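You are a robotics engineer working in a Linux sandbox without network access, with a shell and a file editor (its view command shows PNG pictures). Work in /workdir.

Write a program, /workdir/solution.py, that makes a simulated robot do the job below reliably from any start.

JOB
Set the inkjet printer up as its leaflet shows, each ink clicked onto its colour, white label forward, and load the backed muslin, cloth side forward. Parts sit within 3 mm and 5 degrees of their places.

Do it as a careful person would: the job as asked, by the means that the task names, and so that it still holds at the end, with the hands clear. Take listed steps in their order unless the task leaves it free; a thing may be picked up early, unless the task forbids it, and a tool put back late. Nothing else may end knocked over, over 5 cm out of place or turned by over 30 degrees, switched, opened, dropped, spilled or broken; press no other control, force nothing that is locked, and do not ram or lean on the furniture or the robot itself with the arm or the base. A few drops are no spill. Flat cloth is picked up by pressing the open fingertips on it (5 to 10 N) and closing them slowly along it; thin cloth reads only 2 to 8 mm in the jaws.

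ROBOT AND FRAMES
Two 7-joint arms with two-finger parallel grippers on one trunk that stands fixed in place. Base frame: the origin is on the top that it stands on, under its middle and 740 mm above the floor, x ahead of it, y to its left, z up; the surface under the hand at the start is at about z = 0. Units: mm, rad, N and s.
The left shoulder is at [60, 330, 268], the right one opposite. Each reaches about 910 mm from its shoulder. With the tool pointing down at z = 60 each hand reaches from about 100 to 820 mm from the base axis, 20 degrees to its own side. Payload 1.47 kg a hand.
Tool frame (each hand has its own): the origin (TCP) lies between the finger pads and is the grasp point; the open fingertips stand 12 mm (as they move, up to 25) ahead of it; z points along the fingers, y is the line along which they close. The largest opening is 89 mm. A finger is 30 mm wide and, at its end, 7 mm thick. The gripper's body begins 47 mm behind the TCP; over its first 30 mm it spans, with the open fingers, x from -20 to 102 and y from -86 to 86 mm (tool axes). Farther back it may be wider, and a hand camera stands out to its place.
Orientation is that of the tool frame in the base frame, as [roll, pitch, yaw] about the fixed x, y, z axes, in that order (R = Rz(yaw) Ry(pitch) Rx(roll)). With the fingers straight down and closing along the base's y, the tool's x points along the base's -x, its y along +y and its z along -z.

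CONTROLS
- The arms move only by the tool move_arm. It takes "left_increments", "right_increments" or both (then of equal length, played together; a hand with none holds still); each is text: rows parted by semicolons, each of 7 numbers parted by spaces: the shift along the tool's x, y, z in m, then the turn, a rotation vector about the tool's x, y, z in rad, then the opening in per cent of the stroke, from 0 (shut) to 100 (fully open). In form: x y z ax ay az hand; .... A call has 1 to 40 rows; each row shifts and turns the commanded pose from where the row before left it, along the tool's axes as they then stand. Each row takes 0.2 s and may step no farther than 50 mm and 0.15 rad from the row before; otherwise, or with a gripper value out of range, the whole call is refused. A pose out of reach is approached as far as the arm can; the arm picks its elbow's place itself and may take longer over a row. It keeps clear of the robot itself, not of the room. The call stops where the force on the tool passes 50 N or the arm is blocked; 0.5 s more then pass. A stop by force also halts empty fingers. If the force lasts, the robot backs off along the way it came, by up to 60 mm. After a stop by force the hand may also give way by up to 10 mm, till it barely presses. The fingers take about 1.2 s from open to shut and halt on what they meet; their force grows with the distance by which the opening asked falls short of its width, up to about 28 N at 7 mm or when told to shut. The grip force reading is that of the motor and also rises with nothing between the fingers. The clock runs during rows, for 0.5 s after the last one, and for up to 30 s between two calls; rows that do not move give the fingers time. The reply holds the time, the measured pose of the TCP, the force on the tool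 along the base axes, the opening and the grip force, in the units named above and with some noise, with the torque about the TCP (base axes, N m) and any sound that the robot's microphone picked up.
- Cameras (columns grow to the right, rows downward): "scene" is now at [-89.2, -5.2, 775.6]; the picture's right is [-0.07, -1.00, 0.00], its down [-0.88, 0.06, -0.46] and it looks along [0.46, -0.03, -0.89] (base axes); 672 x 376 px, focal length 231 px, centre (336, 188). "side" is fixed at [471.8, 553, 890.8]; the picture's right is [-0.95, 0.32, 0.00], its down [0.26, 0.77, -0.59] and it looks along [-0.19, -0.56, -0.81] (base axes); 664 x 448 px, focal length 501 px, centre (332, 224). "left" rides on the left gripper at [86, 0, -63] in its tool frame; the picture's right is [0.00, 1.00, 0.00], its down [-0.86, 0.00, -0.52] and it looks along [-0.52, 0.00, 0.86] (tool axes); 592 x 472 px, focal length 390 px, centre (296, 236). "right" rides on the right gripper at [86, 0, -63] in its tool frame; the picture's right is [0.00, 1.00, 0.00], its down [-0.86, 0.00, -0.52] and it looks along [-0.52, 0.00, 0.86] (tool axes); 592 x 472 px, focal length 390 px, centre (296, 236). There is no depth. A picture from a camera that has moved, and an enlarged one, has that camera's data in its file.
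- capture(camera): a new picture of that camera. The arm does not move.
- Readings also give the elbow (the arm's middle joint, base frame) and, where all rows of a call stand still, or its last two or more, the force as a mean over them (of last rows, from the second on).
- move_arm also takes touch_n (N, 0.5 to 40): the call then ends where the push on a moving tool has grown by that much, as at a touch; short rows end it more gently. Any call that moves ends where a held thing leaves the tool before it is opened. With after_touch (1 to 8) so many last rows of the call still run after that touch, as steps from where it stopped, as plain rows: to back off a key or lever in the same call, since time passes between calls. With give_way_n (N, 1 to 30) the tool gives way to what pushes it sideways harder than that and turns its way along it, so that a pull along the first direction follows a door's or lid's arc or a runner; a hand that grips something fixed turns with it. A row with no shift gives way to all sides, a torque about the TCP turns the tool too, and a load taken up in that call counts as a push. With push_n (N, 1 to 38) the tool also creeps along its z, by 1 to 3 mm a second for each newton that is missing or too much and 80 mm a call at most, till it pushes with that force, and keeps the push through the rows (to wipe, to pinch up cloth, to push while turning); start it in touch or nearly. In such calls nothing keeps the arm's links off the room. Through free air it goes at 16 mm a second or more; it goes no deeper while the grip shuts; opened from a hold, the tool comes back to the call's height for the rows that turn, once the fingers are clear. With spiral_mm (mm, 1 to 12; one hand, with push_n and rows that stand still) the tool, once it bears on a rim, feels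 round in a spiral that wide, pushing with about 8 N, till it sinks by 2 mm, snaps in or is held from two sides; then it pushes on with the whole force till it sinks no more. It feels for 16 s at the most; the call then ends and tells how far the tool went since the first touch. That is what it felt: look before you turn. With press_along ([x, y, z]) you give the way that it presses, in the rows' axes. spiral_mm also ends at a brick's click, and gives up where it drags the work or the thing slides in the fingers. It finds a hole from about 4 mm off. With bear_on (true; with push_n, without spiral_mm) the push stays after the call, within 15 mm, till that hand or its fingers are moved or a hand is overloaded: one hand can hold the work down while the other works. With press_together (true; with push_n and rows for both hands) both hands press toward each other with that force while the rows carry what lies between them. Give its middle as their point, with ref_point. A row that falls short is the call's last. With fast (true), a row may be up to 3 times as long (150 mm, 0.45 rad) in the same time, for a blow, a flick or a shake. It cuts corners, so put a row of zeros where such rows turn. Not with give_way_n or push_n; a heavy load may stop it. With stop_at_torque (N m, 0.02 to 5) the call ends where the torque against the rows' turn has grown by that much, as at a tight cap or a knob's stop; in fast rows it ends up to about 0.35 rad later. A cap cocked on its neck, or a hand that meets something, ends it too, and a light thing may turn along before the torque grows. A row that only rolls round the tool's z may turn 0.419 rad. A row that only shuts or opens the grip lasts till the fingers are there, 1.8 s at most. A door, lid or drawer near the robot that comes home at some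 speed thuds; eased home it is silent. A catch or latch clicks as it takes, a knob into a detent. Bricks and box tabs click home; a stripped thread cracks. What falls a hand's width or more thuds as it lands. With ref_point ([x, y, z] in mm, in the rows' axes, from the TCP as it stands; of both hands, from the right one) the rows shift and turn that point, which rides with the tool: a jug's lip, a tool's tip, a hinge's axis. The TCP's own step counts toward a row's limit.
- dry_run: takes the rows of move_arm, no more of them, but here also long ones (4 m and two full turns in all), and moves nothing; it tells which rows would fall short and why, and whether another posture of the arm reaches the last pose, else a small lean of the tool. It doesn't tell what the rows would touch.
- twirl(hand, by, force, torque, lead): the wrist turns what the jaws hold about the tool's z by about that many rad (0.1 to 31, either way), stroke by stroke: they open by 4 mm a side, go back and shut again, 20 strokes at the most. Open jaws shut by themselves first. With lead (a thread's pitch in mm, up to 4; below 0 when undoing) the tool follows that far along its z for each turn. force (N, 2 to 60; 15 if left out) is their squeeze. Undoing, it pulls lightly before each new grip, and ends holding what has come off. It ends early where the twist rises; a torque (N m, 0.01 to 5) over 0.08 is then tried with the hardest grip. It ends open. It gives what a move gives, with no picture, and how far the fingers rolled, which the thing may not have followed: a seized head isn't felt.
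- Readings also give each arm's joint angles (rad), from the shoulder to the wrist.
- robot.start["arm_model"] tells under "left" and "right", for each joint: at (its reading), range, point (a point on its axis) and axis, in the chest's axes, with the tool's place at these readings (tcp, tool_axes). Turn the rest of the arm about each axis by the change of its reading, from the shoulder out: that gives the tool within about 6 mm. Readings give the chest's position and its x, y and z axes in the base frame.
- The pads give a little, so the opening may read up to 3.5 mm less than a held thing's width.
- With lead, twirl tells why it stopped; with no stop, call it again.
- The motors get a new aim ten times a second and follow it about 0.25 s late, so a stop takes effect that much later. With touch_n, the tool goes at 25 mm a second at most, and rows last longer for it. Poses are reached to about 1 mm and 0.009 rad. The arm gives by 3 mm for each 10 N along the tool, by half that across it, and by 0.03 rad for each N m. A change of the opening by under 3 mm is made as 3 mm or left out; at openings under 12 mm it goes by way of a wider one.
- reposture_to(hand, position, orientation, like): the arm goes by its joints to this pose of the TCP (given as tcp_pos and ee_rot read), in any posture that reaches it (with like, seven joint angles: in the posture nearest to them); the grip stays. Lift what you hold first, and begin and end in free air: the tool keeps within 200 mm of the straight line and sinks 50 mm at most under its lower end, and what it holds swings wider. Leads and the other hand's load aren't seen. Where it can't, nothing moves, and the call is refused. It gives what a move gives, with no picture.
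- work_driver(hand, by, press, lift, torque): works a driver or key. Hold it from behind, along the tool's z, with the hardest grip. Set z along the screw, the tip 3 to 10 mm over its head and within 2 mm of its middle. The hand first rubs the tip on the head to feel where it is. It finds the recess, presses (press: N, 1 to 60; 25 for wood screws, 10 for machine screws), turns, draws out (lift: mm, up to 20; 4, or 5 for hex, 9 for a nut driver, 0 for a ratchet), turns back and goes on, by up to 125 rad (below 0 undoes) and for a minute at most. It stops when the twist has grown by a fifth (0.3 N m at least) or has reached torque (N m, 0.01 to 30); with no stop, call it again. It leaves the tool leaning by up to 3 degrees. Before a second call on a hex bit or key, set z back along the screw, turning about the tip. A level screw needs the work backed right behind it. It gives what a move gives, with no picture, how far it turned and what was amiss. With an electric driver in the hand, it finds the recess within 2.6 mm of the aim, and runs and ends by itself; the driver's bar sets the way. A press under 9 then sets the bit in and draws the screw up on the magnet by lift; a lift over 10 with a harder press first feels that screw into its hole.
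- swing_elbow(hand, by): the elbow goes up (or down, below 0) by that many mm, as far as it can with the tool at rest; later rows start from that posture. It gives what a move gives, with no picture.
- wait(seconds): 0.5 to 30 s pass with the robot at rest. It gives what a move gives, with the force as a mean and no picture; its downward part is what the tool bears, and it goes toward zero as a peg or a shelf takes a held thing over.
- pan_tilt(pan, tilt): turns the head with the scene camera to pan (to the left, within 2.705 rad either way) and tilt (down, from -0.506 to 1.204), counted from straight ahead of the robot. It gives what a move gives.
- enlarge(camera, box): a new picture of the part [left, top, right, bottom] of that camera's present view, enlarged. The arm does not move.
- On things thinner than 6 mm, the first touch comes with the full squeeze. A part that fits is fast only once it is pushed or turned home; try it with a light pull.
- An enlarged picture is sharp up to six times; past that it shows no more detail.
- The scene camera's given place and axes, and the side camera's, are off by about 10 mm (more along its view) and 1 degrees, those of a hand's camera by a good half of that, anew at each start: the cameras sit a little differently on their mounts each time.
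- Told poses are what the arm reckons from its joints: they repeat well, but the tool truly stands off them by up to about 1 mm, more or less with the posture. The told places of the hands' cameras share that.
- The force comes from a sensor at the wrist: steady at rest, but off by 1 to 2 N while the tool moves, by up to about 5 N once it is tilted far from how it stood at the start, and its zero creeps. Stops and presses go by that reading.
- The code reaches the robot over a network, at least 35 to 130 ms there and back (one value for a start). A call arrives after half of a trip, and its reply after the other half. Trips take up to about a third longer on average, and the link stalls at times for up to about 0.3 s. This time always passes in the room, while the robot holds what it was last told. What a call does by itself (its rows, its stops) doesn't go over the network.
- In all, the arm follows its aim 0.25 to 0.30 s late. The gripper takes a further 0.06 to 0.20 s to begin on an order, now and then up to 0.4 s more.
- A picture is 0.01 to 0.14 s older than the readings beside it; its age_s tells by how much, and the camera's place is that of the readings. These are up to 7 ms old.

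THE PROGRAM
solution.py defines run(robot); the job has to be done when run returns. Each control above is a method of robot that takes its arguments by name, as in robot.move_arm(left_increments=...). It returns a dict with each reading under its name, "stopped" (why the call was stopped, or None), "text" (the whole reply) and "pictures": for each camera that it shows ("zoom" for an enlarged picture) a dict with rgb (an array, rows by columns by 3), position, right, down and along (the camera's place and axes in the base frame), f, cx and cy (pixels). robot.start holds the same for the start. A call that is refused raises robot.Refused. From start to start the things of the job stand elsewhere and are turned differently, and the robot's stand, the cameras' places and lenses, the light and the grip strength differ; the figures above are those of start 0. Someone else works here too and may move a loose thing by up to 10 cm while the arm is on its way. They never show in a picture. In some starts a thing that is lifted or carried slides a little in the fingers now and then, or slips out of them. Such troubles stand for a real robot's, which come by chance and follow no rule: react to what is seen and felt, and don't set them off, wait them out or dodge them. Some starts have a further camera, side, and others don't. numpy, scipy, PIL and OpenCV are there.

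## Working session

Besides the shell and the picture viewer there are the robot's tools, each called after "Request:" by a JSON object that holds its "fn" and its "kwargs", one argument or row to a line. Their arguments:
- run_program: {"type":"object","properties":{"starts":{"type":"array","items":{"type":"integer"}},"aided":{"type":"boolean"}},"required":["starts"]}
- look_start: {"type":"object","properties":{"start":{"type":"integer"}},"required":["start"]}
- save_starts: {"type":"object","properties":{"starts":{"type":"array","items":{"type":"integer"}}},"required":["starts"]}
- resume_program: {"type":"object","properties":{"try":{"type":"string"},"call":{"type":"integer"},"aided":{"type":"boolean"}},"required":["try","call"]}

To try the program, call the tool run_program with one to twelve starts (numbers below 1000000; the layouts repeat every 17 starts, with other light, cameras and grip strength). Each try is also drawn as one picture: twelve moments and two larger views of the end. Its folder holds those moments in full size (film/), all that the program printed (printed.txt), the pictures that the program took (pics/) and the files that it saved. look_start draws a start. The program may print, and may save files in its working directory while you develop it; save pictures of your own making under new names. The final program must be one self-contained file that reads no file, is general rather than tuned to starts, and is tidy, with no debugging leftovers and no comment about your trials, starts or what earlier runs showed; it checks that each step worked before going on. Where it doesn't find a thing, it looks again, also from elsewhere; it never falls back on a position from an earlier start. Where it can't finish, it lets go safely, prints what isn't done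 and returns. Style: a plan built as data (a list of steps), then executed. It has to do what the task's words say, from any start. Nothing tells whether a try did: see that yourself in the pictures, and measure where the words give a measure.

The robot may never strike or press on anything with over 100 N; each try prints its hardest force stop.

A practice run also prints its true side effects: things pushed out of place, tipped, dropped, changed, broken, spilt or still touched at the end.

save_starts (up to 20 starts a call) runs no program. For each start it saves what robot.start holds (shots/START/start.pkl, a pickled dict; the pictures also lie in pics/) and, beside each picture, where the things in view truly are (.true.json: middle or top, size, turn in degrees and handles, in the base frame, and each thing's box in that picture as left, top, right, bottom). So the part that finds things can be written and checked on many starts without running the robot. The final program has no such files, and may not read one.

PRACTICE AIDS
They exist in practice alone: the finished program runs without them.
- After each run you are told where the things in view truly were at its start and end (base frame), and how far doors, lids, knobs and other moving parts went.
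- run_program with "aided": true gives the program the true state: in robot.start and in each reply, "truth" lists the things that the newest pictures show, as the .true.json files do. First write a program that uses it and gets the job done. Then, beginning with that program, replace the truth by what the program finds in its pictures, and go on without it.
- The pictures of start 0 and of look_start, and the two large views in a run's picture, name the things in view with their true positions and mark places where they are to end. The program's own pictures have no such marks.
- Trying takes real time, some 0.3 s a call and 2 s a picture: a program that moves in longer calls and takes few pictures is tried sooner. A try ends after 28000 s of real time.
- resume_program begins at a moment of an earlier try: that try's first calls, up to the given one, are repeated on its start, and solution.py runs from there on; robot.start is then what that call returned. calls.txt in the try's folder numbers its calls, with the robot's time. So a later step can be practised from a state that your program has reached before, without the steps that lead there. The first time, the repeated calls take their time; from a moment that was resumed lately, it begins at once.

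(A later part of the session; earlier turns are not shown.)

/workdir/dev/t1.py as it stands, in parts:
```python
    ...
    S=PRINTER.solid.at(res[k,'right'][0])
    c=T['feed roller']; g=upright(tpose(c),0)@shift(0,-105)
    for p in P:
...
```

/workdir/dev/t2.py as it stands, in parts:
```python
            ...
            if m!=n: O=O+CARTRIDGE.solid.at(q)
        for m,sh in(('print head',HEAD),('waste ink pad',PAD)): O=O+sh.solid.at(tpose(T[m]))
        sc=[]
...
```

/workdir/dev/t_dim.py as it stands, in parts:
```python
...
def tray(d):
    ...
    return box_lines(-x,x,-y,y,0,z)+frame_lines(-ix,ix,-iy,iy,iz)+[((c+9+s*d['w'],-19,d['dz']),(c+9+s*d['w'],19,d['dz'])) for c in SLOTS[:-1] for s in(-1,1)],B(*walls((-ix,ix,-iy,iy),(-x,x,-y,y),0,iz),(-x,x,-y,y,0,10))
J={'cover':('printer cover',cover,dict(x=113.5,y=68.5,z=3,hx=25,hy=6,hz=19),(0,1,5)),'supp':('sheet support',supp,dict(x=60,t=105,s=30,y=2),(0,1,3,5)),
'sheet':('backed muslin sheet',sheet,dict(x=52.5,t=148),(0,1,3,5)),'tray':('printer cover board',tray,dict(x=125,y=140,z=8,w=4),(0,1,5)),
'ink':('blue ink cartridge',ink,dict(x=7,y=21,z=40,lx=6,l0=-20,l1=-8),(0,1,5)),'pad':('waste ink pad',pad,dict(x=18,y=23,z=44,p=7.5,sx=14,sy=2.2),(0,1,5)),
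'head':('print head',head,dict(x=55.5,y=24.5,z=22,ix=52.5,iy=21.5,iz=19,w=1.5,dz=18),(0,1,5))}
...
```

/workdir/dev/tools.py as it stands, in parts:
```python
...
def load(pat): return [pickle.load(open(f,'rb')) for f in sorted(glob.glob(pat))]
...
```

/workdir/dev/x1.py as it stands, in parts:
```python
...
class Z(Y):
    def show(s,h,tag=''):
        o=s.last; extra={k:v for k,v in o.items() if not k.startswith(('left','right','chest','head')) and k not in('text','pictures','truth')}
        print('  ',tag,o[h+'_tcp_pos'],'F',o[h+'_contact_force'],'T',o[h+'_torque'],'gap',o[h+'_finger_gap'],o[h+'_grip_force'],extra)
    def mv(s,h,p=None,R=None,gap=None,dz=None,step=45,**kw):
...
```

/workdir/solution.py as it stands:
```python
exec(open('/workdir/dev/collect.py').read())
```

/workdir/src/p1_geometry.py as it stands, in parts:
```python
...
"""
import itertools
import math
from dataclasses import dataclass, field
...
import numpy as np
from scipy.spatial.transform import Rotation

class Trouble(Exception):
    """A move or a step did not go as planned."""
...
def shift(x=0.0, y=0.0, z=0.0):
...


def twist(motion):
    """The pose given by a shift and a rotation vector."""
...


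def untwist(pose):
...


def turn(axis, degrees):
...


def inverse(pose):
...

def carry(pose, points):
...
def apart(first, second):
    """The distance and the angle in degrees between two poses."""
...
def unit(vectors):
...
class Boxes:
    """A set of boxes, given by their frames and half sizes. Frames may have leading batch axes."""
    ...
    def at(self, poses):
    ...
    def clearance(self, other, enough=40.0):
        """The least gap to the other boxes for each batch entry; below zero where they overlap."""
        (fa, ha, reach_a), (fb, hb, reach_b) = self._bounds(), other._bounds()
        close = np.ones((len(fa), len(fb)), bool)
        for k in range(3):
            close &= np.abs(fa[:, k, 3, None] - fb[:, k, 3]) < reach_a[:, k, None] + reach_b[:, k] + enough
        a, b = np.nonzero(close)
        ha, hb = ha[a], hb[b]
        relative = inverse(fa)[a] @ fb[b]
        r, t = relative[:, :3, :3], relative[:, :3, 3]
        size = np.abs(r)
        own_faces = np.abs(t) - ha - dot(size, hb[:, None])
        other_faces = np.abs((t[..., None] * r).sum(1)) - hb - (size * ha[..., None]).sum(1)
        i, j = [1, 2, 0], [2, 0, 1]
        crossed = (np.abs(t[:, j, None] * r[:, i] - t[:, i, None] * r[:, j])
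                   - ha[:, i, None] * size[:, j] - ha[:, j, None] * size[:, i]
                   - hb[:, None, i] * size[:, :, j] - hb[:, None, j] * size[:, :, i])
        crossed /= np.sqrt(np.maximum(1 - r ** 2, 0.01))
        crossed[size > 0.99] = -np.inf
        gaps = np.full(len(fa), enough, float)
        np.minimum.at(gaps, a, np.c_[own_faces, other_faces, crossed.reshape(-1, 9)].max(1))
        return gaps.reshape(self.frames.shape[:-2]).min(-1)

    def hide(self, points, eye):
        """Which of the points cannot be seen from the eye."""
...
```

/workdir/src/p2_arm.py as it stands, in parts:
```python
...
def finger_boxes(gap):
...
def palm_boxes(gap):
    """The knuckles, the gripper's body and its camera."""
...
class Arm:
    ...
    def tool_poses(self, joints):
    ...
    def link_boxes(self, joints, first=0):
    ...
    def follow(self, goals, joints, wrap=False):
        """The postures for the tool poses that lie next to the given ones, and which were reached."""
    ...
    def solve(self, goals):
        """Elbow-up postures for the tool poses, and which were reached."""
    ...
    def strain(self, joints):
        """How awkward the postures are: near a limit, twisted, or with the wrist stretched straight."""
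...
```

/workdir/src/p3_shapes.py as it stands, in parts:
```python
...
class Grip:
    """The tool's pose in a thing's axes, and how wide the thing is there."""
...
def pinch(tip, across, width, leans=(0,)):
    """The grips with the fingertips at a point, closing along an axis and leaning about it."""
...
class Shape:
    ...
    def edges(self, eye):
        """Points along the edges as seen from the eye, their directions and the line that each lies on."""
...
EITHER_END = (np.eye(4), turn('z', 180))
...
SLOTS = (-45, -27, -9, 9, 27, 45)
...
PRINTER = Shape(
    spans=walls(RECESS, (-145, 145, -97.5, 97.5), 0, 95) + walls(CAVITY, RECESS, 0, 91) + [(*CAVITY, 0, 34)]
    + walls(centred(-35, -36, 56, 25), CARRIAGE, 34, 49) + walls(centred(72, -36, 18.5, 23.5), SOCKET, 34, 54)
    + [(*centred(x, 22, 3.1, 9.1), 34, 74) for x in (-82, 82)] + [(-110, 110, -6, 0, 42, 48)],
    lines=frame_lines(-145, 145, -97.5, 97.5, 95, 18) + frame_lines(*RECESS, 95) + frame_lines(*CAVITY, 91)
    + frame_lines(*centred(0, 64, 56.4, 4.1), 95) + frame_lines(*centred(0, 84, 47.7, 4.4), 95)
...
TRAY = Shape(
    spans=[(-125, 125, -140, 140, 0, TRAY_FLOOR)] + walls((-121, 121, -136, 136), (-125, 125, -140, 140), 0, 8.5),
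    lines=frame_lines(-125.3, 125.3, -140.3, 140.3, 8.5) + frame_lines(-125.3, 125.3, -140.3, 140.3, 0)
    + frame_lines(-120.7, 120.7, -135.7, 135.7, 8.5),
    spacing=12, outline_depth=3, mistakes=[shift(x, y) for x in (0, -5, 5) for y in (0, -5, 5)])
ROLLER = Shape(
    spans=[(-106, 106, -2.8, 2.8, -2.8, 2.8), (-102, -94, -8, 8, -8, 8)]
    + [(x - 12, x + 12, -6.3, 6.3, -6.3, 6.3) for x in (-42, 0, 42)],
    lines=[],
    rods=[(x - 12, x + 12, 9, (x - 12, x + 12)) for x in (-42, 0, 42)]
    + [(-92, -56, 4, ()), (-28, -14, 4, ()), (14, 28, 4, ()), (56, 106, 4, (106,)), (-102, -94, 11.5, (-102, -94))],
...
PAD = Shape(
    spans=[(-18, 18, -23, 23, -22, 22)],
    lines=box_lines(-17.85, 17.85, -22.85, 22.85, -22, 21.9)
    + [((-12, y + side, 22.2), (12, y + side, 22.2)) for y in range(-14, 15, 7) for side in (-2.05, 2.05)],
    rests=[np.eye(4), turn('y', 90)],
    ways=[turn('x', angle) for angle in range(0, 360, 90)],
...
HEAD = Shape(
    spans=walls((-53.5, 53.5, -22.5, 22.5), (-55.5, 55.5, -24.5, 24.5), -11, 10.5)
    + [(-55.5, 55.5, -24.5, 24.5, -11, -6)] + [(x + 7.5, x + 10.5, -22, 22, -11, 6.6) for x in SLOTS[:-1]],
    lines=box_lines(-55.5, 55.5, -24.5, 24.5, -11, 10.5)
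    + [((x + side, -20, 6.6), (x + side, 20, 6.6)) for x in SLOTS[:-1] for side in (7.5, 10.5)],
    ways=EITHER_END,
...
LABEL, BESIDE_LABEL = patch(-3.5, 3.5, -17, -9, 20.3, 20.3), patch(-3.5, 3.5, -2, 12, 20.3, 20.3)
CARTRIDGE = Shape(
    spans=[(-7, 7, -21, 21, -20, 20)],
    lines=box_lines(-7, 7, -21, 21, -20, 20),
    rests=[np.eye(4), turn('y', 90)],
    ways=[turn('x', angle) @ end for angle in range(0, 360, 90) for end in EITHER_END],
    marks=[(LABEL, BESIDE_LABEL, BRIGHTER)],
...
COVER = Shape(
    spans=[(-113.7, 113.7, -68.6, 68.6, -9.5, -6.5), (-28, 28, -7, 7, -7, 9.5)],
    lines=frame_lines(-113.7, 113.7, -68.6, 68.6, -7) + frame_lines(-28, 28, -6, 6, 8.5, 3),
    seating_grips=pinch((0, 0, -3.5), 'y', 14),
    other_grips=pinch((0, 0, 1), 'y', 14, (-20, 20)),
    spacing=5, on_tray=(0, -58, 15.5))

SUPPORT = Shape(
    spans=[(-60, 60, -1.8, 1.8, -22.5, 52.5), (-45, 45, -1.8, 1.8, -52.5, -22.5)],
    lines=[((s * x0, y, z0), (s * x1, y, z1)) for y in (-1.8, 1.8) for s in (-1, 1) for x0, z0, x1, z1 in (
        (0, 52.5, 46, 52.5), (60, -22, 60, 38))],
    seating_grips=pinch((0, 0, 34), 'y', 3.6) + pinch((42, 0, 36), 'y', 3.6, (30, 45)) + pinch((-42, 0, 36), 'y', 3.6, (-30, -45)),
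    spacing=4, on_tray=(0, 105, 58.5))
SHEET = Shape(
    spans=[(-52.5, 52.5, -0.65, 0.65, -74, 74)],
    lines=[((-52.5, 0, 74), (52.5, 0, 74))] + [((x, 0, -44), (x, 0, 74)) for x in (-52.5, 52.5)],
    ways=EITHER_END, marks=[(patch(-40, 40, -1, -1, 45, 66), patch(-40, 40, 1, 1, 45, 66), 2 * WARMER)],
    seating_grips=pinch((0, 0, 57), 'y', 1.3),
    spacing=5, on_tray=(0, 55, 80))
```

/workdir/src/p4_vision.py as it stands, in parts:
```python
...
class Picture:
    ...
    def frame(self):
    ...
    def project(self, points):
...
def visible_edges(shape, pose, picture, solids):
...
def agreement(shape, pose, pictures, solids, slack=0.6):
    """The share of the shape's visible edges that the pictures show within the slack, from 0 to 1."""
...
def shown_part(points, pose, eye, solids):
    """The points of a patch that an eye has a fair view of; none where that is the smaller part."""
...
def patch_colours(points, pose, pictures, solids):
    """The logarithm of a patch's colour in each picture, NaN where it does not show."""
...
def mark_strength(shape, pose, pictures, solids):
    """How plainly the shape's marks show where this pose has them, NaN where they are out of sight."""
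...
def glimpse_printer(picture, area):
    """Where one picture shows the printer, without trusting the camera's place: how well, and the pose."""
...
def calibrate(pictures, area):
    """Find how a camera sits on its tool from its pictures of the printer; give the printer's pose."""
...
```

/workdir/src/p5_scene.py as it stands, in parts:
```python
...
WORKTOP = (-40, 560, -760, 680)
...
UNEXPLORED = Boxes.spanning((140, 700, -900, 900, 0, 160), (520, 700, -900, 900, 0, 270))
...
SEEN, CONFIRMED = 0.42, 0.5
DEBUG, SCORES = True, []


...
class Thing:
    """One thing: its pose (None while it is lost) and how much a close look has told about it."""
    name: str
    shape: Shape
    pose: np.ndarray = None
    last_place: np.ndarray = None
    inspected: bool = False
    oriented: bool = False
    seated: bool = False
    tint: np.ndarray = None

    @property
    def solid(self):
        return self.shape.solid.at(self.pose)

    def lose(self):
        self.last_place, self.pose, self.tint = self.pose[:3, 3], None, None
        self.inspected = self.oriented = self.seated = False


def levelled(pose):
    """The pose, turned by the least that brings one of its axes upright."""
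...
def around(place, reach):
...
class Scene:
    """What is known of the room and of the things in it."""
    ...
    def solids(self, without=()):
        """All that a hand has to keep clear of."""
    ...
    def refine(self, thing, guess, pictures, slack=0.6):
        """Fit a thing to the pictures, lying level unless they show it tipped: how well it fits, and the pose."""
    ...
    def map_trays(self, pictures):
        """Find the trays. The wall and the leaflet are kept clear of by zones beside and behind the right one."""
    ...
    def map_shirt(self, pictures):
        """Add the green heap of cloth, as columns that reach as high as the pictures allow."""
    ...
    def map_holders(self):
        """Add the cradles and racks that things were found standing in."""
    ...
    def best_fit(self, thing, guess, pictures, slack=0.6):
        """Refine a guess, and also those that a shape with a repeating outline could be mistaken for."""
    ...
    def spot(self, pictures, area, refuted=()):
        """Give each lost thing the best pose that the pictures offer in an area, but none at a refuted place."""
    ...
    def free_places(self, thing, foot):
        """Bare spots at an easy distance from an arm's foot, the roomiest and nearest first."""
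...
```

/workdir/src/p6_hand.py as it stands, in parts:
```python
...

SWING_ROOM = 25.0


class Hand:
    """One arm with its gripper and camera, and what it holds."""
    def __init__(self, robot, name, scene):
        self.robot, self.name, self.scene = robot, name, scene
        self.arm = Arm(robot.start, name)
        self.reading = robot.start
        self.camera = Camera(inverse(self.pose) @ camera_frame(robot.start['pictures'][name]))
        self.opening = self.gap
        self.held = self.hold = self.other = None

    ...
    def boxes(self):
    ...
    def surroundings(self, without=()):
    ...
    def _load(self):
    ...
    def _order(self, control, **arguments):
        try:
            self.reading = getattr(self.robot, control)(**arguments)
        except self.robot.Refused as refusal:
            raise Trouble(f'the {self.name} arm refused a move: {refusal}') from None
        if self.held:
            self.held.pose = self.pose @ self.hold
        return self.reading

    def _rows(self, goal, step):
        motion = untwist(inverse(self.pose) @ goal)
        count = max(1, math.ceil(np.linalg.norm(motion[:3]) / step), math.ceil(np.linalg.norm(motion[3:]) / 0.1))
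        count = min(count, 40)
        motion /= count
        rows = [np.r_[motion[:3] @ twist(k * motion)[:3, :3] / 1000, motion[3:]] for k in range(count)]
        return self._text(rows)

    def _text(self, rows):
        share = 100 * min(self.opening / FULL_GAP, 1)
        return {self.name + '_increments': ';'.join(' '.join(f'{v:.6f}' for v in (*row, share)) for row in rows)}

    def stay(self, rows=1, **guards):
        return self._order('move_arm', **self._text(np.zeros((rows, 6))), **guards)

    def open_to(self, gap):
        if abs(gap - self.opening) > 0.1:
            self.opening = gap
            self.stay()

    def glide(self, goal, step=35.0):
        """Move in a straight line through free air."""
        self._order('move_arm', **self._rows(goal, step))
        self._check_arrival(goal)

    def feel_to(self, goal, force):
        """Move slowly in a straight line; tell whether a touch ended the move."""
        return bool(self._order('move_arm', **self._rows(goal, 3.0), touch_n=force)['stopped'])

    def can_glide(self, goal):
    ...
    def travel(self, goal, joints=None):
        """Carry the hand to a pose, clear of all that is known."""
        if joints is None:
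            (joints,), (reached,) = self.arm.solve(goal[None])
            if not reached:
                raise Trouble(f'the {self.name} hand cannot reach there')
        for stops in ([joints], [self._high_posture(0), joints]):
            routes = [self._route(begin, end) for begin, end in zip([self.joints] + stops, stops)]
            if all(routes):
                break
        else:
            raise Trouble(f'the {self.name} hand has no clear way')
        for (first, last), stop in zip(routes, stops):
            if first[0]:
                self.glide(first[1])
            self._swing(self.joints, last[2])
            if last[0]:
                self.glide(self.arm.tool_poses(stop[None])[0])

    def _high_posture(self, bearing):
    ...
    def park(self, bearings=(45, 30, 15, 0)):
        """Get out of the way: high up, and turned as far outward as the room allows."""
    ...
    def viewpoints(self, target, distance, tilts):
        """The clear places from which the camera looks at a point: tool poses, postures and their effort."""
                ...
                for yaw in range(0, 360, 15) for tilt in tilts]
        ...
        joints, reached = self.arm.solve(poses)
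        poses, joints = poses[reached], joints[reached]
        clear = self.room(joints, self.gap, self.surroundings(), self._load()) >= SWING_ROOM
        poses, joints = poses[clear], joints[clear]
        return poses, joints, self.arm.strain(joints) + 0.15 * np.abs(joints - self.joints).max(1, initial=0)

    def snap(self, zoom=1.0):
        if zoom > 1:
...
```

```bash
cd /workdir && python3 - <<'E'
s=open('/workdir/src/p3_shapes.py').read()
s=s.replace("spacing=5, on_tray=(0, -58, 15.5))","spacing=5, on_tray=(0, -58, 15.5), mistakes=[shift(x, y) for x in (0, -6, 6) for y in (0, -6, 6)])")
open('/workdir/src/p3_shapes.py','w').write(s)

s=open('/workdir/src/p6_hand.py').read()
s=s.replace("SWING_ROOM = 25.0\n","SWING_ROOM, HOVER = 25.0, 70.0\n")
s=s.replace("self.held = self.hold = self.other = None","self.held = self.hold = self.grip = self.other = None")
s=s.replace('''        if self.held:
            self.held.pose = self.pose @ self.hold
        return self.reading
''','''        if self.held:
            self.held.pose = self.pose @ self.hold
            if not self.feels(self.grip):
                thing, self.held = self.held, None
                thing.lose()
                raise Trouble(f'the {thing.name} slipped out of the fingers')
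        return self.reading

    def feels(self, grip):
        """Whether the shut fingers stand as far apart as this grip should hold them."""
        return max(grip.width - 4.5, 0.5 * grip.width) < self.gap < grip.width + 4.5

    def take(self, thing, grip):
        """Shut the fingers on a thing, which centres it between them and squares it to their pads."""
        self.open_to(0)
        self.stay(2)
        if not self.feels(grip):
            self.open_to(max(grip.opening, self.gap + 6))
            return False
        askew = untwist(inverse(self.pose) @ thing.pose @ grip.pose) * [1, 0, 1, 0, 1, 0]
        self.held, self.grip, self.hold = thing, grip, twist(askew) @ inverse(grip.pose)
        return True

    def let_go(self):
        self.held.inspected, self.held = False, None
        self.open_to(self.grip.opening)
        self.stay(2)
''')
s=s.replace('''    def feel_to(self, goal, force):
        """Move slowly in a straight line; tell whether a touch ended the move."""
        return bool(self._order('move_arm', **self._rows(goal, 3.0), touch_n=force)['stopped'])
''','''    def rise(self, height=HOVER):
        self.glide(shift(z=height) @ self.pose, 15.0)

    def align(self, goal):
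        """Go to a pose nearby, and correct what the arm leaves of the way."""
        for _ in range(4):
            distance, angle = apart(self.pose, goal)
            if distance > 0.25 or angle > 0.12:
                self.glide(goal, 15.0)

    def feel_to(self, goal, force=6.0, step=2.0):
        """Move slowly in a straight line; tell whether a touch ended the move."""
        return bool(self._order('move_arm', **self._rows(goal, step), touch_n=force)['stopped'])
''')
s=s.replace('''            if last[0]:
                self.glide(self.arm.tool_poses(stop[None])[0])
''','''            self._order('wait', seconds=0.5)
            if last[0]:
                self.glide(self.arm.tool_poses(stop[None])[0])

    def hover(self, goal):
        """Travel to above a tool pose, in a posture from which the arm can come straight down to it."""
        above = shift(z=HOVER) @ goal
        joints, reached = self.arm.follow(above[None], self.arm.solve(goal[None])[0])
        self.travel(above, joints[0] if reached[0] else None)
        self.align(above)

    def costs(self, tools, grips, obstacles):
        """How risky it is to come down to each tool pose with its grip; infinite where that cannot be done."""
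        costs, widths = np.full(len(tools), math.inf), np.array([grip.width for grip in grips])
        lifts = np.array([shift(z=z) for z in (0, 4, 16, 30, 50, HOVER)])[:, None]
        for grip in {grip.width: grip for grip in grips}.values():
            chosen = np.flatnonzero((widths == grip.width) & (tools[:, 2, 2] < -0.4))
            gripper = (finger_boxes(grip.opening) + finger_boxes(grip.width) + palm_boxes(grip.opening))
            chosen = chosen[gripper.at(tools[chosen]).clearance(obstacles, 2) > 1.2]
            if not len(chosen):
                continue
            poses = lifts @ tools[chosen]
            room = gripper.at(poses).clearance(obstacles, 7)
            low, reached = self.arm.solve(poses[0])
            high, follows = self.arm.follow(poses[-1], low)
            usable = reached & follows & (room.min(0) > 1.2) & (np.abs(high - low).max(1) < 1)
            usable &= gripper.at(poses).clearance(self.arm.column).min(0) > 20
            for joints in (low, high):
                usable &= self.arm.link_boxes(joints).clearance(obstacles) > 10
                usable &= self.arm.link_boxes(joints, 2).clearance(self.arm.column) > 10
            cost = self.arm.strain(low) + self.arm.strain(high) + 0.5 * (7 - room[1:].min(0)) + 3 * (1 + poses[0, :, 2, 2])
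            costs[chosen[usable]] = cost[usable]
        return costs
''')
s=s.replace('''    def snap(self, zoom=1.0):''','''    def look(self, target, distance, tilts, merit, zoom=1.0):
        """Take a picture of a point from the clear viewpoint whose eye has most merit; None without one."""
        if not self.held:
            self.open_to(FULL_GAP)
        for farther in (1, 1.25, 1.6):
            poses, joints, effort = self.viewpoints(target, distance * farther, tilts)
            merits = np.array([merit(frame[:3, 3]) for frame in poses @ self.camera.seat]) - effort
            for k in np.argsort(-merits)[:3]:
                try:
                    self.travel(poses[k], joints[k])
                except Trouble:
                    continue
                return self.snap(zoom * farther if zoom > 1 else 1)
        return None

    def snap(self, zoom=1.0):''')
s=s.replace('''        poses, joints = poses[reached], joints[reached]
        clear = self.room(joints, self.gap, self.surroundings(), self._load()) >= SWING_ROOM
''','''        clear = reached & (self.room(joints, self.gap, self.surroundings(), self._load()) >= SWING_ROOM)
''')
open('/workdir/src/p6_hand.py','w').write(s)
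s=open('/workdir/src/p1_geometry.py').read()
s=s.replace("return gaps.reshape(self.frames.shape[:-2]).min(-1)","return gaps.reshape(self.frames.shape[:-2]).min(-1, initial=enough)")
open('/workdir/src/p1_geometry.py','w').write(s)
s=open('/workdir/src/p5_scene.py').read()
s=s.replace("\nDEBUG, SCORES = True, []","")
import re
s=re.sub(r"\n +if DEBUG: SCORES.*","",s)
open('/workdir/src/p5_scene.py','w').write(s)
E
cat > src/p7_looking.py <<'E'


# ---------------------------------------------------------------- looking

SURVEY = {'left': [(330, 480, 0), (330, 310, -40), (330, 150, 30), (280, 0, 0)],
          'right': [(330, -350, 0), (330, -170, -20), (330, 30, 0), (170, -130, 0)]}
PRINTER_VIEWS = ((-85, 20), (0, 10), (85, 20), (130, 35))


def bearing(origin, point):
    return math.degrees(math.atan2(point[1] - origin[1], point[0] - origin[0]))


def angle_between(first, second):
    return abs((first - second + 180) % 360 - 180)


class Observer:
    """Looks about with the hand cameras and keeps the scene up to date."""

    def __init__(self, scene, hands):
        self.scene, self.hands = scene, hands

    def hands_for(self, place):
        return sorted(self.hands.values(), key=lambda hand: np.linalg.norm(hand.arm.foot - place))

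    def overview(self, hand, target, side, distance=480, tilts=(10, 20)):
        """A wide picture of a point, from the side that lies so many degrees round from straight beyond it."""
        wanted = bearing(hand.arm.foot, target) + side
        hand.other.park()
        picture = hand.look(target, distance, tilts, lambda eye: -angle_between(bearing(target, eye), wanted) / 45)
        return [picture] if picture else []

    def survey(self, side=0):
        """Wide pictures of the trays and of the printer between them."""
        return [picture for name, views in SURVEY.items() for x, y, turned in views
                for picture in self.overview(self.hands[name], (x, y, 0), turned + side)]

    def survey_parts(self, side=0):
        """Wide pictures of what lies about the right tray and about the right arm's foot."""
        hand = self.hands['right']
        x, y = min((tray.pose[:2, 3] for tray in self.scene.trays), key=lambda place: place[1])
        targets = [(x - 40, y, 0), (x - 60, y - 160, 0), (x - 190, y - 150, 0), (x - 190, y + 20, 0)]
        return [picture for target in targets for picture in self.overview(hand, target, side, 400)]

    def calibrate_on_printer(self, hand, pictures):
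        """Find the printer, and from several pictures of it how this hand's camera sits."""
        own, printer = [picture for picture in pictures if picture.camera is hand.camera], self.scene.printer
        pose = printer.pose
        if pose is None:
            pose = max((glimpse_printer(picture, WORKTOP) for picture in own), key=lambda pair: pair[0])[1]
        if pose is None:
            return False
        close = [picture for side, tilt in PRINTER_VIEWS
                 for picture in self.overview(hand, (*pose[:2, 3], 80), side, 330, (tilt,))]
        pictures += close
        pose = calibrate(own + close, around(pose[:3, 3], 260))
        printer.pose = printer.pose if pose is None else pose
        return pose is not None

    def explore(self):
        """Find the printer, the trays, the things of the job and whatever stands in the way."""
        scene, pictures, uncalibrated = self.scene, [], [self.hands['left'], self.hands['right']]
        self.hands['left'].park((30,))
        for side in (0, 50, -50):
            pictures += self.survey(side)
            uncalibrated = [hand for hand in uncalibrated if not self.calibrate_on_printer(hand, pictures)]
            if not uncalibrated and scene.map_trays(pictures):
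                break
        else:
            raise Trouble('the printer and its trays were not found')
        scene.keep_out, zones = scene.keep_out + UNEXPLORED, scene.keep_out
        pictures += self.survey_parts()
        scene.spot(pictures, WORKTOP)
        scene.map_shirt(pictures)
        scene.map_holders()
        scene.keep_out = zones

    def _close_up(self, thing, pictures, unseen_ways):
        """Another picture of a thing: unobstructed, from a new side, and showing marks not seen so far."""
        shape, middle = thing.shape, thing.pose[:3, 3]
        others, bodies = self.scene.bodies([thing]), self.scene.bodies()
        outline = carry(thing.pose, shape.edges(np.array([0, 0, 1e3]))[0][::4])
        patches = [(points, thing.pose @ way) for way in unseen_ways for mark in shape.marks for points in mark[:2]]
        patches = [(points, pose) for points, pose in patches
                   if np.isnan(patch_colours(points, pose, pictures, bodies)).all()]

        def merit(eye, screens):
            novelty = min([100] + [angle_between(bearing(middle, eye), bearing(middle, p.eye)) for p in pictures])
            shown = [len(shown_part(points, pose, eye, screens + bodies)) > 0 for points, pose in patches]
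            return novelty / 40 - 4 * (others + screens).hide(outline, eye).mean() + 3 * sum(shown) / max(len(shown), 1)

        distance = 215 + 0.85 * shape.radius
        for hand in self.hands_for(middle):
            hand.other.park()
            picture = hand.look(middle, distance, (20, 33, 46), lambda eye: merit(eye, hand.arm.column),
                                min(1.8, max(1.0, 0.42 * distance / shape.radius)))
            if picture:
                return picture
        return None

    def inspect(self, thing):
        """Look at a thing from close by until its pose is sure and its marks are read; False if it is not there."""
        shape, pictures, unseen = thing.shape, [], thing.shape.ways
        if thing.oriented:
            unseen = unseen[:1]
        for _ in range(5):
            picture = self._close_up(thing, pictures, unseen)
            pictures += [picture] if picture else []
            if not pictures:
                break
            score, pose = self.scene.best_fit(thing, thing.pose, pictures)
            note('view', thing, pose, score, pictures[-1])
            if score > CONFIRMED and len(pictures) > 1:
                thing.pose = pose
                unseen = self._read_marks(thing, pictures)
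                if not unseen:
                    break
            elif len(pictures) > 2:
                break
        if len(pictures) < 2 or score <= CONFIRMED:
            thing.lose()
            return False
        thing.pose, thing.inspected = self.scene.refine(thing, thing.pose, pictures)[1], True
        note('inspected', thing, thing.pose, score)
        return True

    def _read_marks(self, thing, pictures):
        """Turn a thing's pose the way that its marks say; give the ways that are still worth a look."""
        shape, bodies, pose = thing.shape, self.scene.bodies(), thing.pose
        if not shape.marks:
            thing.oriented = True
            return []
        strengths = np.array([mark_strength(shape, pose @ way, pictures, bodies) for way in shape.ways])
        best = np.nan_to_num(strengths, nan=0.2).argmax()
        thing.pose, thing.oriented, thing.tint = pose @ shape.ways[best], bool(strengths[best] > 0.25), None
        note('marks', strengths)
        if thing.oriented and shape is CARTRIDGE:
            tints = patch_colours(BESIDE_LABEL, thing.pose, pictures, bodies) - patch_colours(LABEL, thing.pose, pictures, bodies)
            thing.tint = np.exp(tints[np.nanargmin(tints.sum(1))])
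        if strengths[best] > 0.38:
            return []
        return [inverse(shape.ways[best]) @ way for way, strength in zip(shape.ways, strengths)
                if math.isnan(strength) and (pose @ way)[2, 2] > -0.7]

    def locate(self, thing):
        """Make sure of a thing's pose. If it is not where it was, search there and then everywhere."""
        if thing.pose is not None and self.inspect(thing):
            return
        place, refuted = thing.last_place, []
        for side in (None, 40, -40):
            if side is not None:
                pictures, area = self.survey(side) + self.survey_parts(side), WORKTOP
            elif place is not None:
                hand, area = self.hands_for(place)[0], around(place, 190)
                pictures = [p for turned in (-90, 0, 90) for p in self.overview(hand, (*place[:2], 20), turned, 380, (10, 20, 30))]
            else:
                continue
            for _ in range(3):
                self.scene.spot(pictures, area, refuted)
                if thing.pose is None:
                    break
                if self.inspect(thing):
                    return
                refuted.append(thing.last_place)
        raise Trouble(f'the {thing.name} was not found')
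E
cat > src/p8_job.py <<'E'


# ---------------------------------------------------------------- the plan

INKS = {'black': (0.2, 0.2, 0.21), 'grey': (0.58, 0.6, 0.64), 'blue': (0.2, 0.66, 0.95),
        'pink': (0.88, 0.3, 0.62), 'yellow': (1.02, 0.9, 0.15), 'red': (0.82, 0.27, 0.19)}


@dataclass(eq=False)
class Step:
    """One thing to put in its seat. Steps with the same number in the leaflet may come in any order."""
    number: int
    name: str
    shape: Shape
    seat: tuple
    depth: float
    host: Shape = PRINTER
    ends: tuple = EITHER_END[:1]
    drop: float = 0.3
    play: tuple = (1.0, 1.0)
    second_eye: bool = False
    ink: str = None


PLAN = [
    Step(2, 'feed roller', ROLLER, (0, 22, 66), depth=14),
    Step(3, 'waste pad', PAD, (72, -36, 56), depth=20, ends=EITHER_END),
    Step(4, 'print head', HEAD, (-35, -36, 48), depth=12),
    *[Step(5, f'{ink} ink', CARTRIDGE, (x, 0, 14), depth=16, host=HEAD, drop=9.5, play=(0.7, 0), ink=ink)
      for ink, x in zip(INKS, SLOTS)],
    Step(6, 'cover', COVER, (0, -17, 100.5), depth=4, ends=EITHER_END, play=(0.5, 0.5), second_eye=True),
    Step(7, 'sheet support', SUPPORT, (0, 84, 121), depth=27, ends=EITHER_END, play=(2, 2), second_eye=True),
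    Step(8, 'muslin sheet', SHEET, (0, 64, 124), depth=45, drop=1.0, play=(2, 2), second_eye=True),
]


# ---------------------------------------------------------------- the job

class Blocked(Trouble):
    """No grip fits a thing where it lies."""


@dataclass
class Move:
    hand: Hand
    grip: Grip
    goal: np.ndarray
    cost: float


def mismatch(tint, ink):
    """How unlike an ink's colour a tint is, allowing for some glare."""
    if tint is None:
        return 0.6
    return min(np.linalg.norm(np.log((tint + 0.1) / ((np.array(INKS[ink]) + glare) / (1 + glare) + 0.1))) + glare / 2
               for glare in (0, 0.1, 0.2, 0.35))


class Job:
    def __init__(self, robot):
        self.scene = Scene([Thing('ink cartridge' if step.ink else step.name, step.shape) for step in PLAN])
        self.hands = {name: Hand(robot, name, self.scene) for name in HANDS}
        self.hands['left'].other, self.hands['right'].other = self.hands['right'], self.hands['left']
        self.observer = Observer(self.scene, self.hands)
        self.undone, self.failed_tools = list(PLAN), []

    @property
    def loose(self):
        return [thing for thing in self.scene.things if not thing.seated]

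    def host(self, step):
        return next(thing for thing in (self.scene.printer, *self.scene.things) if thing.shape is step.host)

    def seats(self, step):
        return [self.host(step).pose @ shift(*step.seat) @ end for end in step.ends]

    def _match(self, step):
        things = [thing for thing in self.loose if thing.shape is step.shape]
        if not step.ink:
            return things[0]
        inks = [other.ink for other in self.undone if other.ink]
        _, order = linear_sum_assignment([[mismatch(thing.tint, ink) for thing in things] for ink in inks])
        return things[order[inks.index(step.ink)]]

    def choose(self, step):
        """The thing for a step, after a close look at every loose thing whose place is in doubt."""
        for thing in self.loose:
            if not thing.inspected:
                with contextlib.suppress(Trouble):
                    self.observer.locate(thing)
                thing.inspected = True
        if self._match(step).pose is None:
            self.observer.locate(self._match(step))
        thing = self._match(step)
        if thing.pose is None:
            raise Trouble(f'the {step.name} was not found')
        return thing

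    def _costs(self, hand, thing, poses, grips):
        """The cost of each grip (columns) on the thing at each pose (rows)."""
        tools = (np.array(poses)[:, None] @ np.array([grip.pose for grip in grips])).reshape(-1, 4, 4)
        obstacles = self.scene.solids([thing]) + hand.other.arm.column
        costs = hand.costs(tools, list(grips) * len(poses), obstacles)
        for name, failed in self.failed_tools:
            costs += 4 * (np.abs(tools - failed) < [0.1, 0.1, 0.1, 5]).all((1, 2)) * (name == hand.name)
        return costs.reshape(len(poses), len(grips))

    def _cheapest(self, hand, thing, grips, goals, later=0.0):
        """The best move of a thing to one of the goals, which may bring later costs; None if there is none."""
        picks = self._costs(hand, thing, [thing.pose], grips)[0]
        usable = np.argsort(picks)[:min(30, np.isfinite(picks).sum())]
        if not len(usable) or not len(goals):
            return None
        grips = [grips[k] for k in usable]
        costs = picks[usable] + self._costs(hand, thing, goals, grips) + np.reshape(later, (-1, 1))
        goal, grip = np.unravel_index(costs.argmin(), costs.shape)
        return Move(hand, grips[grip], goals[goal], costs.min()) if np.isfinite(costs.min()) else None

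    def _rests(self, hand, thing, orientation):
        """Poses on free spots in which a thing has the same side up as in the given orientation."""
        rest = levelled(orientation) * [1, 1, 1, 0] + np.diag([0, 0, 0, 1])
        return [shift(*place) @ shift(z=thing.shape.height(rest)) @ turn('z', yaw) @ rest
                for place in self.scene.free_places(thing, hand.arm.foot) for yaw in range(0, 360, 30)]

    def plan_seating(self, thing, step):
        goals = [shift(z=step.drop) @ seat for seat in self.seats(step)]
        moves = [self._cheapest(hand, thing, thing.shape.seating_grips, goals) for hand in self.hands.values()]
        return min(filter(None, moves), key=lambda move: move.cost, default=None)

    def plan_regrasp(self, thing):
        """A move to a free spot: upright and easy to take again if that can be, else any way up."""
        shape = thing.shape
        grips = [*shape.seating_grips, *shape.other_grips]
        sides = [np.eye(4)], [turn('y', 90), turn('y', -90), turn('x', 90), turn('x', -90)], [thing.pose]
        for hand, orientations in itertools.product(self.observer.hands_for(thing.pose[:3, 3]), sides):
            if shape in (SHEET, SUPPORT) or (orientations is sides[1] and len(shape.rests) == 1):
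                continue
            goals = [goal for orientation in orientations for goal in self._rests(hand, thing, orientation)]
            later = 0.5 * self._costs(hand, thing, goals, shape.seating_grips).min(1) if goals and orientations is sides[0] else 0
            move = self._cheapest(hand, thing, grips, goals, later)
            if move:
                return move
        return None

    def pick(self, thing, move):
        """Hover over a thing, see that it is still there, come down feeling, grip it and lift it."""
        hand, grip, shape = move.hand, move.grip, thing.shape
        hand.other.park()
        hand.open_to(grip.opening)
        self.failed_tools.append((hand.name, thing.pose @ grip.pose))
        hand.hover(thing.pose @ grip.pose)
        pictures, bodies = [hand.snap()], self.scene.bodies([thing])
        pose = fit(shape, thing.pose, pictures, bodies, (1.5, 1.5, 0.1, 1e-3, 1e-3, 0.02), reaches=(3, 1.5, 1))
        score = agreement(shape, pose, pictures, bodies)
        note('hover', thing, pose, score, pictures[0])
        thing.inspected = False
        if score < 0.35 or apart(pose, thing.pose)[0] > 3.5:
            self.failed_tools.pop()
            raise Trouble(f'the {thing.name} is no longer where it was')
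        thing.pose, goal = pose, pose @ grip.pose
        hand.align(shift(z=HOVER) @ goal)
        if not hand.can_glide(goal):
            raise Trouble(f'the {hand.name} arm cannot come down to the {thing.name}')
        hand.feel_to(goal, step=3.0)
        if apart(hand.pose, goal)[0] > 2.5:
            hand.rise()
            for other in self.loose:
                other.inspected = False
            raise Trouble(f'the fingers met something on their way to the {thing.name}')
        if not hand.take(thing, grip):
            hand.rise()
            raise Trouble(f'the fingers missed the {thing.name}')
        self.failed_tools.pop()
        hand.rise()

    def check_hold(self, hand, pictures):
        """See how the thing lies in the fingers, where it may have slid and turned."""
        thing, bodies = hand.held, self.scene.bodies([hand.held])
        fits = []
        for slide in [np.eye(4)] + [shift(x, 0, z) @ turn('y', a) for x in (-7, 0, 7) for z in (0, 7) for a in (-12, 0, 12)]:
            pose = fit(thing.shape, hand.pose @ slide @ hand.hold, pictures, bodies, (3, 0.3, 3, 0.004, 0.06, 0.004), hand.pose)
            fits.append((agreement(thing.shape, pose, pictures, bodies) + 0.1 * (not fits), pose))
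            if fits[0][0] > 0.8:
                break
        score, pose = max(fits, key=lambda pair: pair[0])
        note('hold', thing, pose, score, *pictures, untwist(inverse(hand.pose) @ pose @ inverse(hand.hold)))
        if score > SEEN:
            thing.pose, hand.hold = pose, inverse(hand.pose) @ pose

    def check_host(self, host, picture):
        """Bring the pose of what takes the thing into line with a picture from the hand that brings it."""
        bodies = self.scene.bodies([host])
        pose = fit(host.shape, host.pose, [picture], bodies, (1, 1, 0.1, 1e-4, 1e-4, 0.006), reaches=(3, 1.5, 1))
        score = agreement(host.shape, pose, [picture], bodies)
        note('host', host, pose, score, picture, untwist(inverse(host.pose) @ pose))
        if score > SEEN:
            host.pose = pose

    def second_look(self, hand):
        """A picture of what a hand holds, from the other hand."""
        pose = hand.held.pose
        broad = pose[:3, np.ptp(hand.held.shape.corners, axis=0).argmin()]
        outline, screens = carry(pose, hand.held.shape.corners), hand.boxes() + self.scene.bodies([hand.held])
        picture = hand.other.look(pose[:3, 3], 330, (40, 55, 70), lambda eye: 2 * abs(unit(eye - pose[:3, 3]) @ broad)
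                                  - 4 * screens.hide(outline, eye).mean())
        hand.other.park()
        return [picture] if picture else []

    def set_down(self, hand, goal):
        """Stand the held thing on a free spot and let go of it."""
        hand.hover(goal @ inverse(hand.hold))
        self.check_hold(hand, [hand.snap()])
        tool = goal @ inverse(hand.hold)
        hand.align(shift(z=HOVER) @ tool)
        hand.feel_to(shift(z=8) @ tool, step=4.0) or hand.feel_to(shift(z=-0.5) @ tool, 5.0, 1.0)
        if hand.pose[2, 3] - tool[2, 3] > 4:
            hand.rise()
            raise Trouble('the spot was not free')
        hand.let_go()
        hand.rise()

    def insert(self, hand, step, end):
        """Lower the held thing into its seat; where it lands on a rim, feel for the way in beside that."""
        def tool(x=0.0, y=0.0):
            return self.host(step).pose @ shift(*step.seat) @ shift(x, y, step.drop) @ end @ inverse(hand.hold)

        hand.hover(tool())
        pictures = [hand.snap()] + (self.second_look(hand) if step.second_eye else [])
        self.check_hold(hand, pictures)
        self.check_host(self.host(step), pictures[0])
        hand.align(shift(z=HOVER) @ tool())
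        clear = step.depth - step.drop + 4
        if hand.feel_to(shift(z=clear + 3) @ tool(), step=4.0):
            hand.rise()
            raise Trouble(f'something is in the way of the {step.name}')
        if not step.second_eye:
            picture = hand.snap()
            self.check_hold(hand, [picture])
            self.check_host(self.host(step), picture)
        offsets = {(i * step.play[0], j * step.play[1]) for i in range(-2, 3) for j in range(-2, 3)}
        for offset in sorted(offsets, key=lambda offset: math.hypot(*offset))[:13]:
            goal = tool(*offset)
            hand.align(shift(z=clear) @ goal)
            hand.feel_to(goal, 5.0, 1.0)
            note('insert', offset, untwist(inverse(self.seats(step)[0]) @ hand.held.pose), hand.reading[hand.name + '_contact_force'])
            if hand.pose[2, 3] - goal[2, 3] < 1.6:
                hand.let_go()
                hand.rise()
                return
        hand.rise()
        raise Trouble(f'the {step.name} does not go into its seat')

    def click(self, hand, thing, step):
        """Press a cartridge home with the shut fingertips, and feel how high it then stands."""
        seat = self.seats(step)[0]
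        grips = pinch((0, 0, 20), 'x', 0)
        top = seat @ grips[self._costs(hand, thing, [shift(z=4) @ seat], grips).argmin()].pose
        if apart(hand.pose, top)[1] > 20 or apart(hand.pose, top)[0] > 100:
            hand.hover(top)
        hand.open_to(0)
        hand.align(shift(z=16) @ top)
        for _ in range(3):
            hand.feel_to(shift(z=-4) @ top, 4.0, 1.0)
            height = hand.pose[2, 3] - top[2, 3]
            note('top', height, hand.reading[hand.name + '_contact_force'])
            if not 2.5 < height < 10:
                break
            heard = hand.stay(6, push_n=38, give_way_n=1).get('heard')
            note('push', heard, hand.pose[2, 3] - top[2, 3], hand.reading[hand.name + '_contact_force'])
            hand.glide(shift(z=12) @ top)
        hand.rise()
        thing.pose, thing.inspected = shift(z=max(height, 0)) @ seat, False

    def misplacement(self, thing, step):
        """How far a thing is from its seat: across, upward and in degrees."""
        seat = min(self.seats(step), key=lambda seat: apart(seat, thing.pose)[1])
        offset = thing.pose[:3, 3] - seat[:3, 3]
        return np.linalg.norm(offset[:2]), offset[2], apart(seat, thing.pose)[1]

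    def make_room(self, thing):
        """Move the nearest loose neighbour of a thing out of the way."""
        others = [other for other in self.loose if other is not thing and other.pose is not None]
        for other in sorted(others, key=lambda other: thing.solid.clearance(other.solid, 80)):
            move = thing.solid.clearance(other.solid, 80) < 60 and self.plan_regrasp(other)
            if move:
                self.pick(other, move)
                self.set_down(move.hand, move.goal)
                return
        raise Trouble(f'no grip fits the {thing.name} where it lies')

    def advance(self, step):
        """Bring a step nearer its end by one move; tell whether its thing is seen to sit in its seat."""
        thing = self.choose(step)
        across, upward, degrees = self.misplacement(thing, step)
        note('advance', step.name, thing.tint, across, upward, degrees)
        if across < 2.8 and degrees < 4.5 and thing.oriented:
            if upward < 2.8:
                thing.seated = True
                return True
            if step.ink and upward < 10:
                self.click(self.observer.hands_for(thing.pose[:3, 3])[0], thing, step)
                return False
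        move = thing.oriented and self.plan_seating(thing, step)
        if move:
            self.pick(thing, move)
            end = step.ends[np.argmin([apart(seat, move.goal)[1] for seat in self.seats(step)])]
            self.insert(move.hand, step, end)
            if step.ink:
                self.click(move.hand, thing, step)
            return False
        move = self.plan_regrasp(thing)
        if not move:
            raise Blocked(thing)
        self.pick(thing, move)
        self.set_down(move.hand, move.goal)
        return False

    def put_away(self):
        """Set down whatever a hand still holds, on a free spot."""
        for hand in self.hands.values():
            for _ in range(3):
                if hand.held:
                    with contextlib.suppress(Trouble):
                        grip = Grip(inverse(hand.hold), hand.grip.width)
                        goals = self._rests(hand, hand.held, hand.held.pose)
                        self.set_down(hand, goals[self._costs(hand, hand.held, goals, [grip]).argmin()])

    def work_through(self, steps):
        """Do steps of one number, putting off those whose things lie wedged between others."""
        moves, blocked = dict.fromkeys(steps, 0), 0
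        while steps:
            step = steps[0]
            moves[step] += 1
            if moves[step] > 14:
                raise Trouble(f'the {step.name} could not be put in its seat')
            try:
                try:
                    if self.advance(step):
                        self.undone.remove(steps.pop(0))
                    blocked = 0
                except Blocked as block:
                    blocked += 1
                    if blocked < len(steps):
                        steps.append(steps.pop(0))
                    else:
                        self.make_room(*block.args)
            except Trouble as trouble:
                print(f'{step.name}: {trouble}')
                self.put_away()

    def finish(self):
        self.put_away()
        for hand in self.hands.values():
            with contextlib.suppress(Trouble):
                hand.park()


def run(robot):
    job = Job(robot)
    try:
        job.observer.explore()
        for _, steps in itertools.groupby(PLAN, key=lambda step: step.number):
            job.work_through(list(steps))
    except Trouble as trouble:
        print(f'Stopped: {trouble}')
    job.finish()
    print('Not done: ' + ', '.join(step.name for step in job.undone) if job.undone else 'All steps are done.')
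E
python3 - <<'E'
s=open('/workdir/src/p1_geometry.py').read()
s=s.replace("import itertools\n","import contextlib\nimport itertools\n").replace("from scipy.spatial","from scipy.optimize import linear_sum_assignment\nfrom scipy.spatial")
open('/workdir/src/p1_geometry.py','w').write(s)
E
cat > dev/debug.py <<'E'
# development wrapper: logs notes, saves overlays and snapshots; executed after the sources
import pickle,os,time,builtins,traceback
np.set_printoptions(suppress=True,precision=2,linewidth=200)
_log=open('log.txt','w',buffering=1); _S=dict(calls=0,t=0,truth={},n=0,job=None,snap=0)
def _fmt(a):
    if isinstance(a,Thing): return a.name
    if isinstance(a,(float,np.floating)): return f'{a:.2f}'
    if isinstance(a,np.ndarray) and a.shape==(4,4):
        return f"({a[0,3]:.1f},{a[1,3]:.1f},{a[2,3]:.1f}|{math.degrees(math.atan2(a[1,0],a[0,0])):.0f}/{math.degrees(math.acos(np.clip(a[2,2],-1,1))):.0f})"
    if isinstance(a,np.ndarray) and a.shape==(6,): return '[%.1f %.1f %.1f|%.1f %.1f %.1f]'%(*a[:3],*np.degrees(a[3:]))
    return ' '.join(str(a).split())
def note(*a):
    out=[]
    for x in a:
        if isinstance(x,Picture):
            _S['n']+=1; im=(255*(x.rgb[...,::-1]/255.)**.7).astype(np.uint8).copy(); th,P=a[1],a[2]
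            for u in x.project(carry(P,visible_edges(th.shape,P,x,_S['job'].scene.bodies([th]))[0])): cv2.circle(im,tuple(int(round(v*16)) for v in u),16,(0,255,0),-1,cv2.LINE_AA,4)
            cv2.imwrite(f"o{_S['n']:03d}.jpg",im); out.append(f"o{_S['n']}")
        else: out.append(_fmt(x))
    if len(a)>2 and isinstance(a[1],Thing) and _S['truth']:
        c=min(_S['truth'].values(),key=lambda t:np.linalg.norm(a[2][:3,3]-t['centre'])); out.append(f"~{c['name'][:6]}{_fmt(a[2][:3,3]-c['centre'])}")
    _log.write(f"{_S['calls']} {_S['t']:.0f}s "+' '.join(out)+'\n')
def print(*a): note('PRINT',*a); builtins.print(*a)
class _Proxy:
    def __init__(s,r): s._r=r; s.start=r.start; s.Refused=r.Refused
    def __getattr__(s,n):
        f=getattr(s._r,n)
        def g(**k):
            _S['calls']+=1
            try: o=f(**k)
            except s.Refused as e: note('REFUSED',n,str(e)[:200]); raise
            _S['t']=o.get('time_s',_S['t'])
            for t in o.get('truth') or []: _S['truth'][t['name']]=t
            if o.get('stopped') and 'touch_n' not in k or o.get('heard'): note('EVENT',n,o.get('stopped'),o.get('heard'))
            return o
        return g
_run=run; _Job=Job
class Job(_Job):
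    def __init__(s,robot): _Job.__init__(s,robot); _S['job']=s
    def advance(s,step):
        st=dict(things=[dict(t.__dict__,shape=None) for t in s.scene.things],printer=s.scene.printer.pose,trays=[t.pose for t in s.scene.trays],
                keep=(s.scene.keep_out.frames,s.scene.keep_out.halves),fit=(s.scene.fittings.frames,s.scene.fittings.halves),undone=[p.name for p in s.undone],
                cams={n:(h.camera.seat,h.camera.offset,h.opening) for n,h in s.hands.items()},start=_S['start'])
        pickle.dump(st,open(f"state{_S['calls']}.pkl",'wb')); note('STATE',step.name)
        return _Job.advance(s,step)
def _restore(job,st):
    for t,d in zip(job.scene.things,st['things']): t.__dict__.update(d,shape=t.shape)
    sc=job.scene; sc.printer.pose=st['printer']; sc.trays=[Thing('tray',TRAY,p) for p in st['trays']]; sc.keep_out=Boxes(*st['keep']); sc.fittings=Boxes(*st['fit'])
    job.undone=[p for p in PLAN if p.name in st['undone']]
    for n,h in job.hands.items(): h.camera.seat,h.camera.offset,h.opening=st['cams'][n]
def run(robot):
    r=_Proxy(robot); t0=time.process_time()
    try:
        if 'arm_model' in robot.start and robot.start['time_s']<1:
            _S['start']={k:v for k,v in robot.start.items() if k!='pictures'}; _S['start']['pictures']={h:dict(robot.start['pictures'][h],rgb=np.zeros((472,592,3),np.uint8)[:,:,:0]) for h in HANDS}
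            _run(r)
        else:
            K=os.getcwd().split('start')[-1].split('_')[0]; path=[p for p in open('/workdir/dev/resume.txt').read().split() if f'start{K}' in p][-1]
            st=pickle.load(open(path,'rb')); _S['start']=st['start']; _S['calls']=int(path.split('state')[-1][:-4]); r.start=st['start']; job=Job(r); _restore(job,st)
            for h in job.hands.values(): h.reading=robot.start
            if os.path.exists('/workdir/dev/hook.py'): exec(open('/workdir/dev/hook.py').read(),globals(),dict(job=job,robot=r))
            try:
                for _,steps in itertools.groupby(list(job.undone),key=lambda step:step.number): job.work_through(list(steps))
            except Trouble as e: print('Stopped:',e)
            job.finish(); print('undone',[p.name for p in job.undone])
    except Exception: note('CRASH'); _log.write(traceback.format_exc()); builtins.print('CRASH',traceback.format_exc()[-300:])
    note('END cpu',time.process_time()-t0)
E
cat > dev/stub.py <<'E'
import glob
for f in sorted(glob.glob('/workdir/src/p*.py'))+['/workdir/dev/debug.py']: exec(compile(open(f).read(),f,'exec'))
E
cp dev/stub.py solution.py; echo "def run(robot): pass" >/dev/null; grep -n "def run" solution.py; python3 -m pyflakes --version 2>/dev/null; cat src/p*.py > /tmp/all.py; python3 -c "
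exec(open('/tmp/all.py').read()); print(len(CARTRIDGE.other_grips))"
```

```text
144
```

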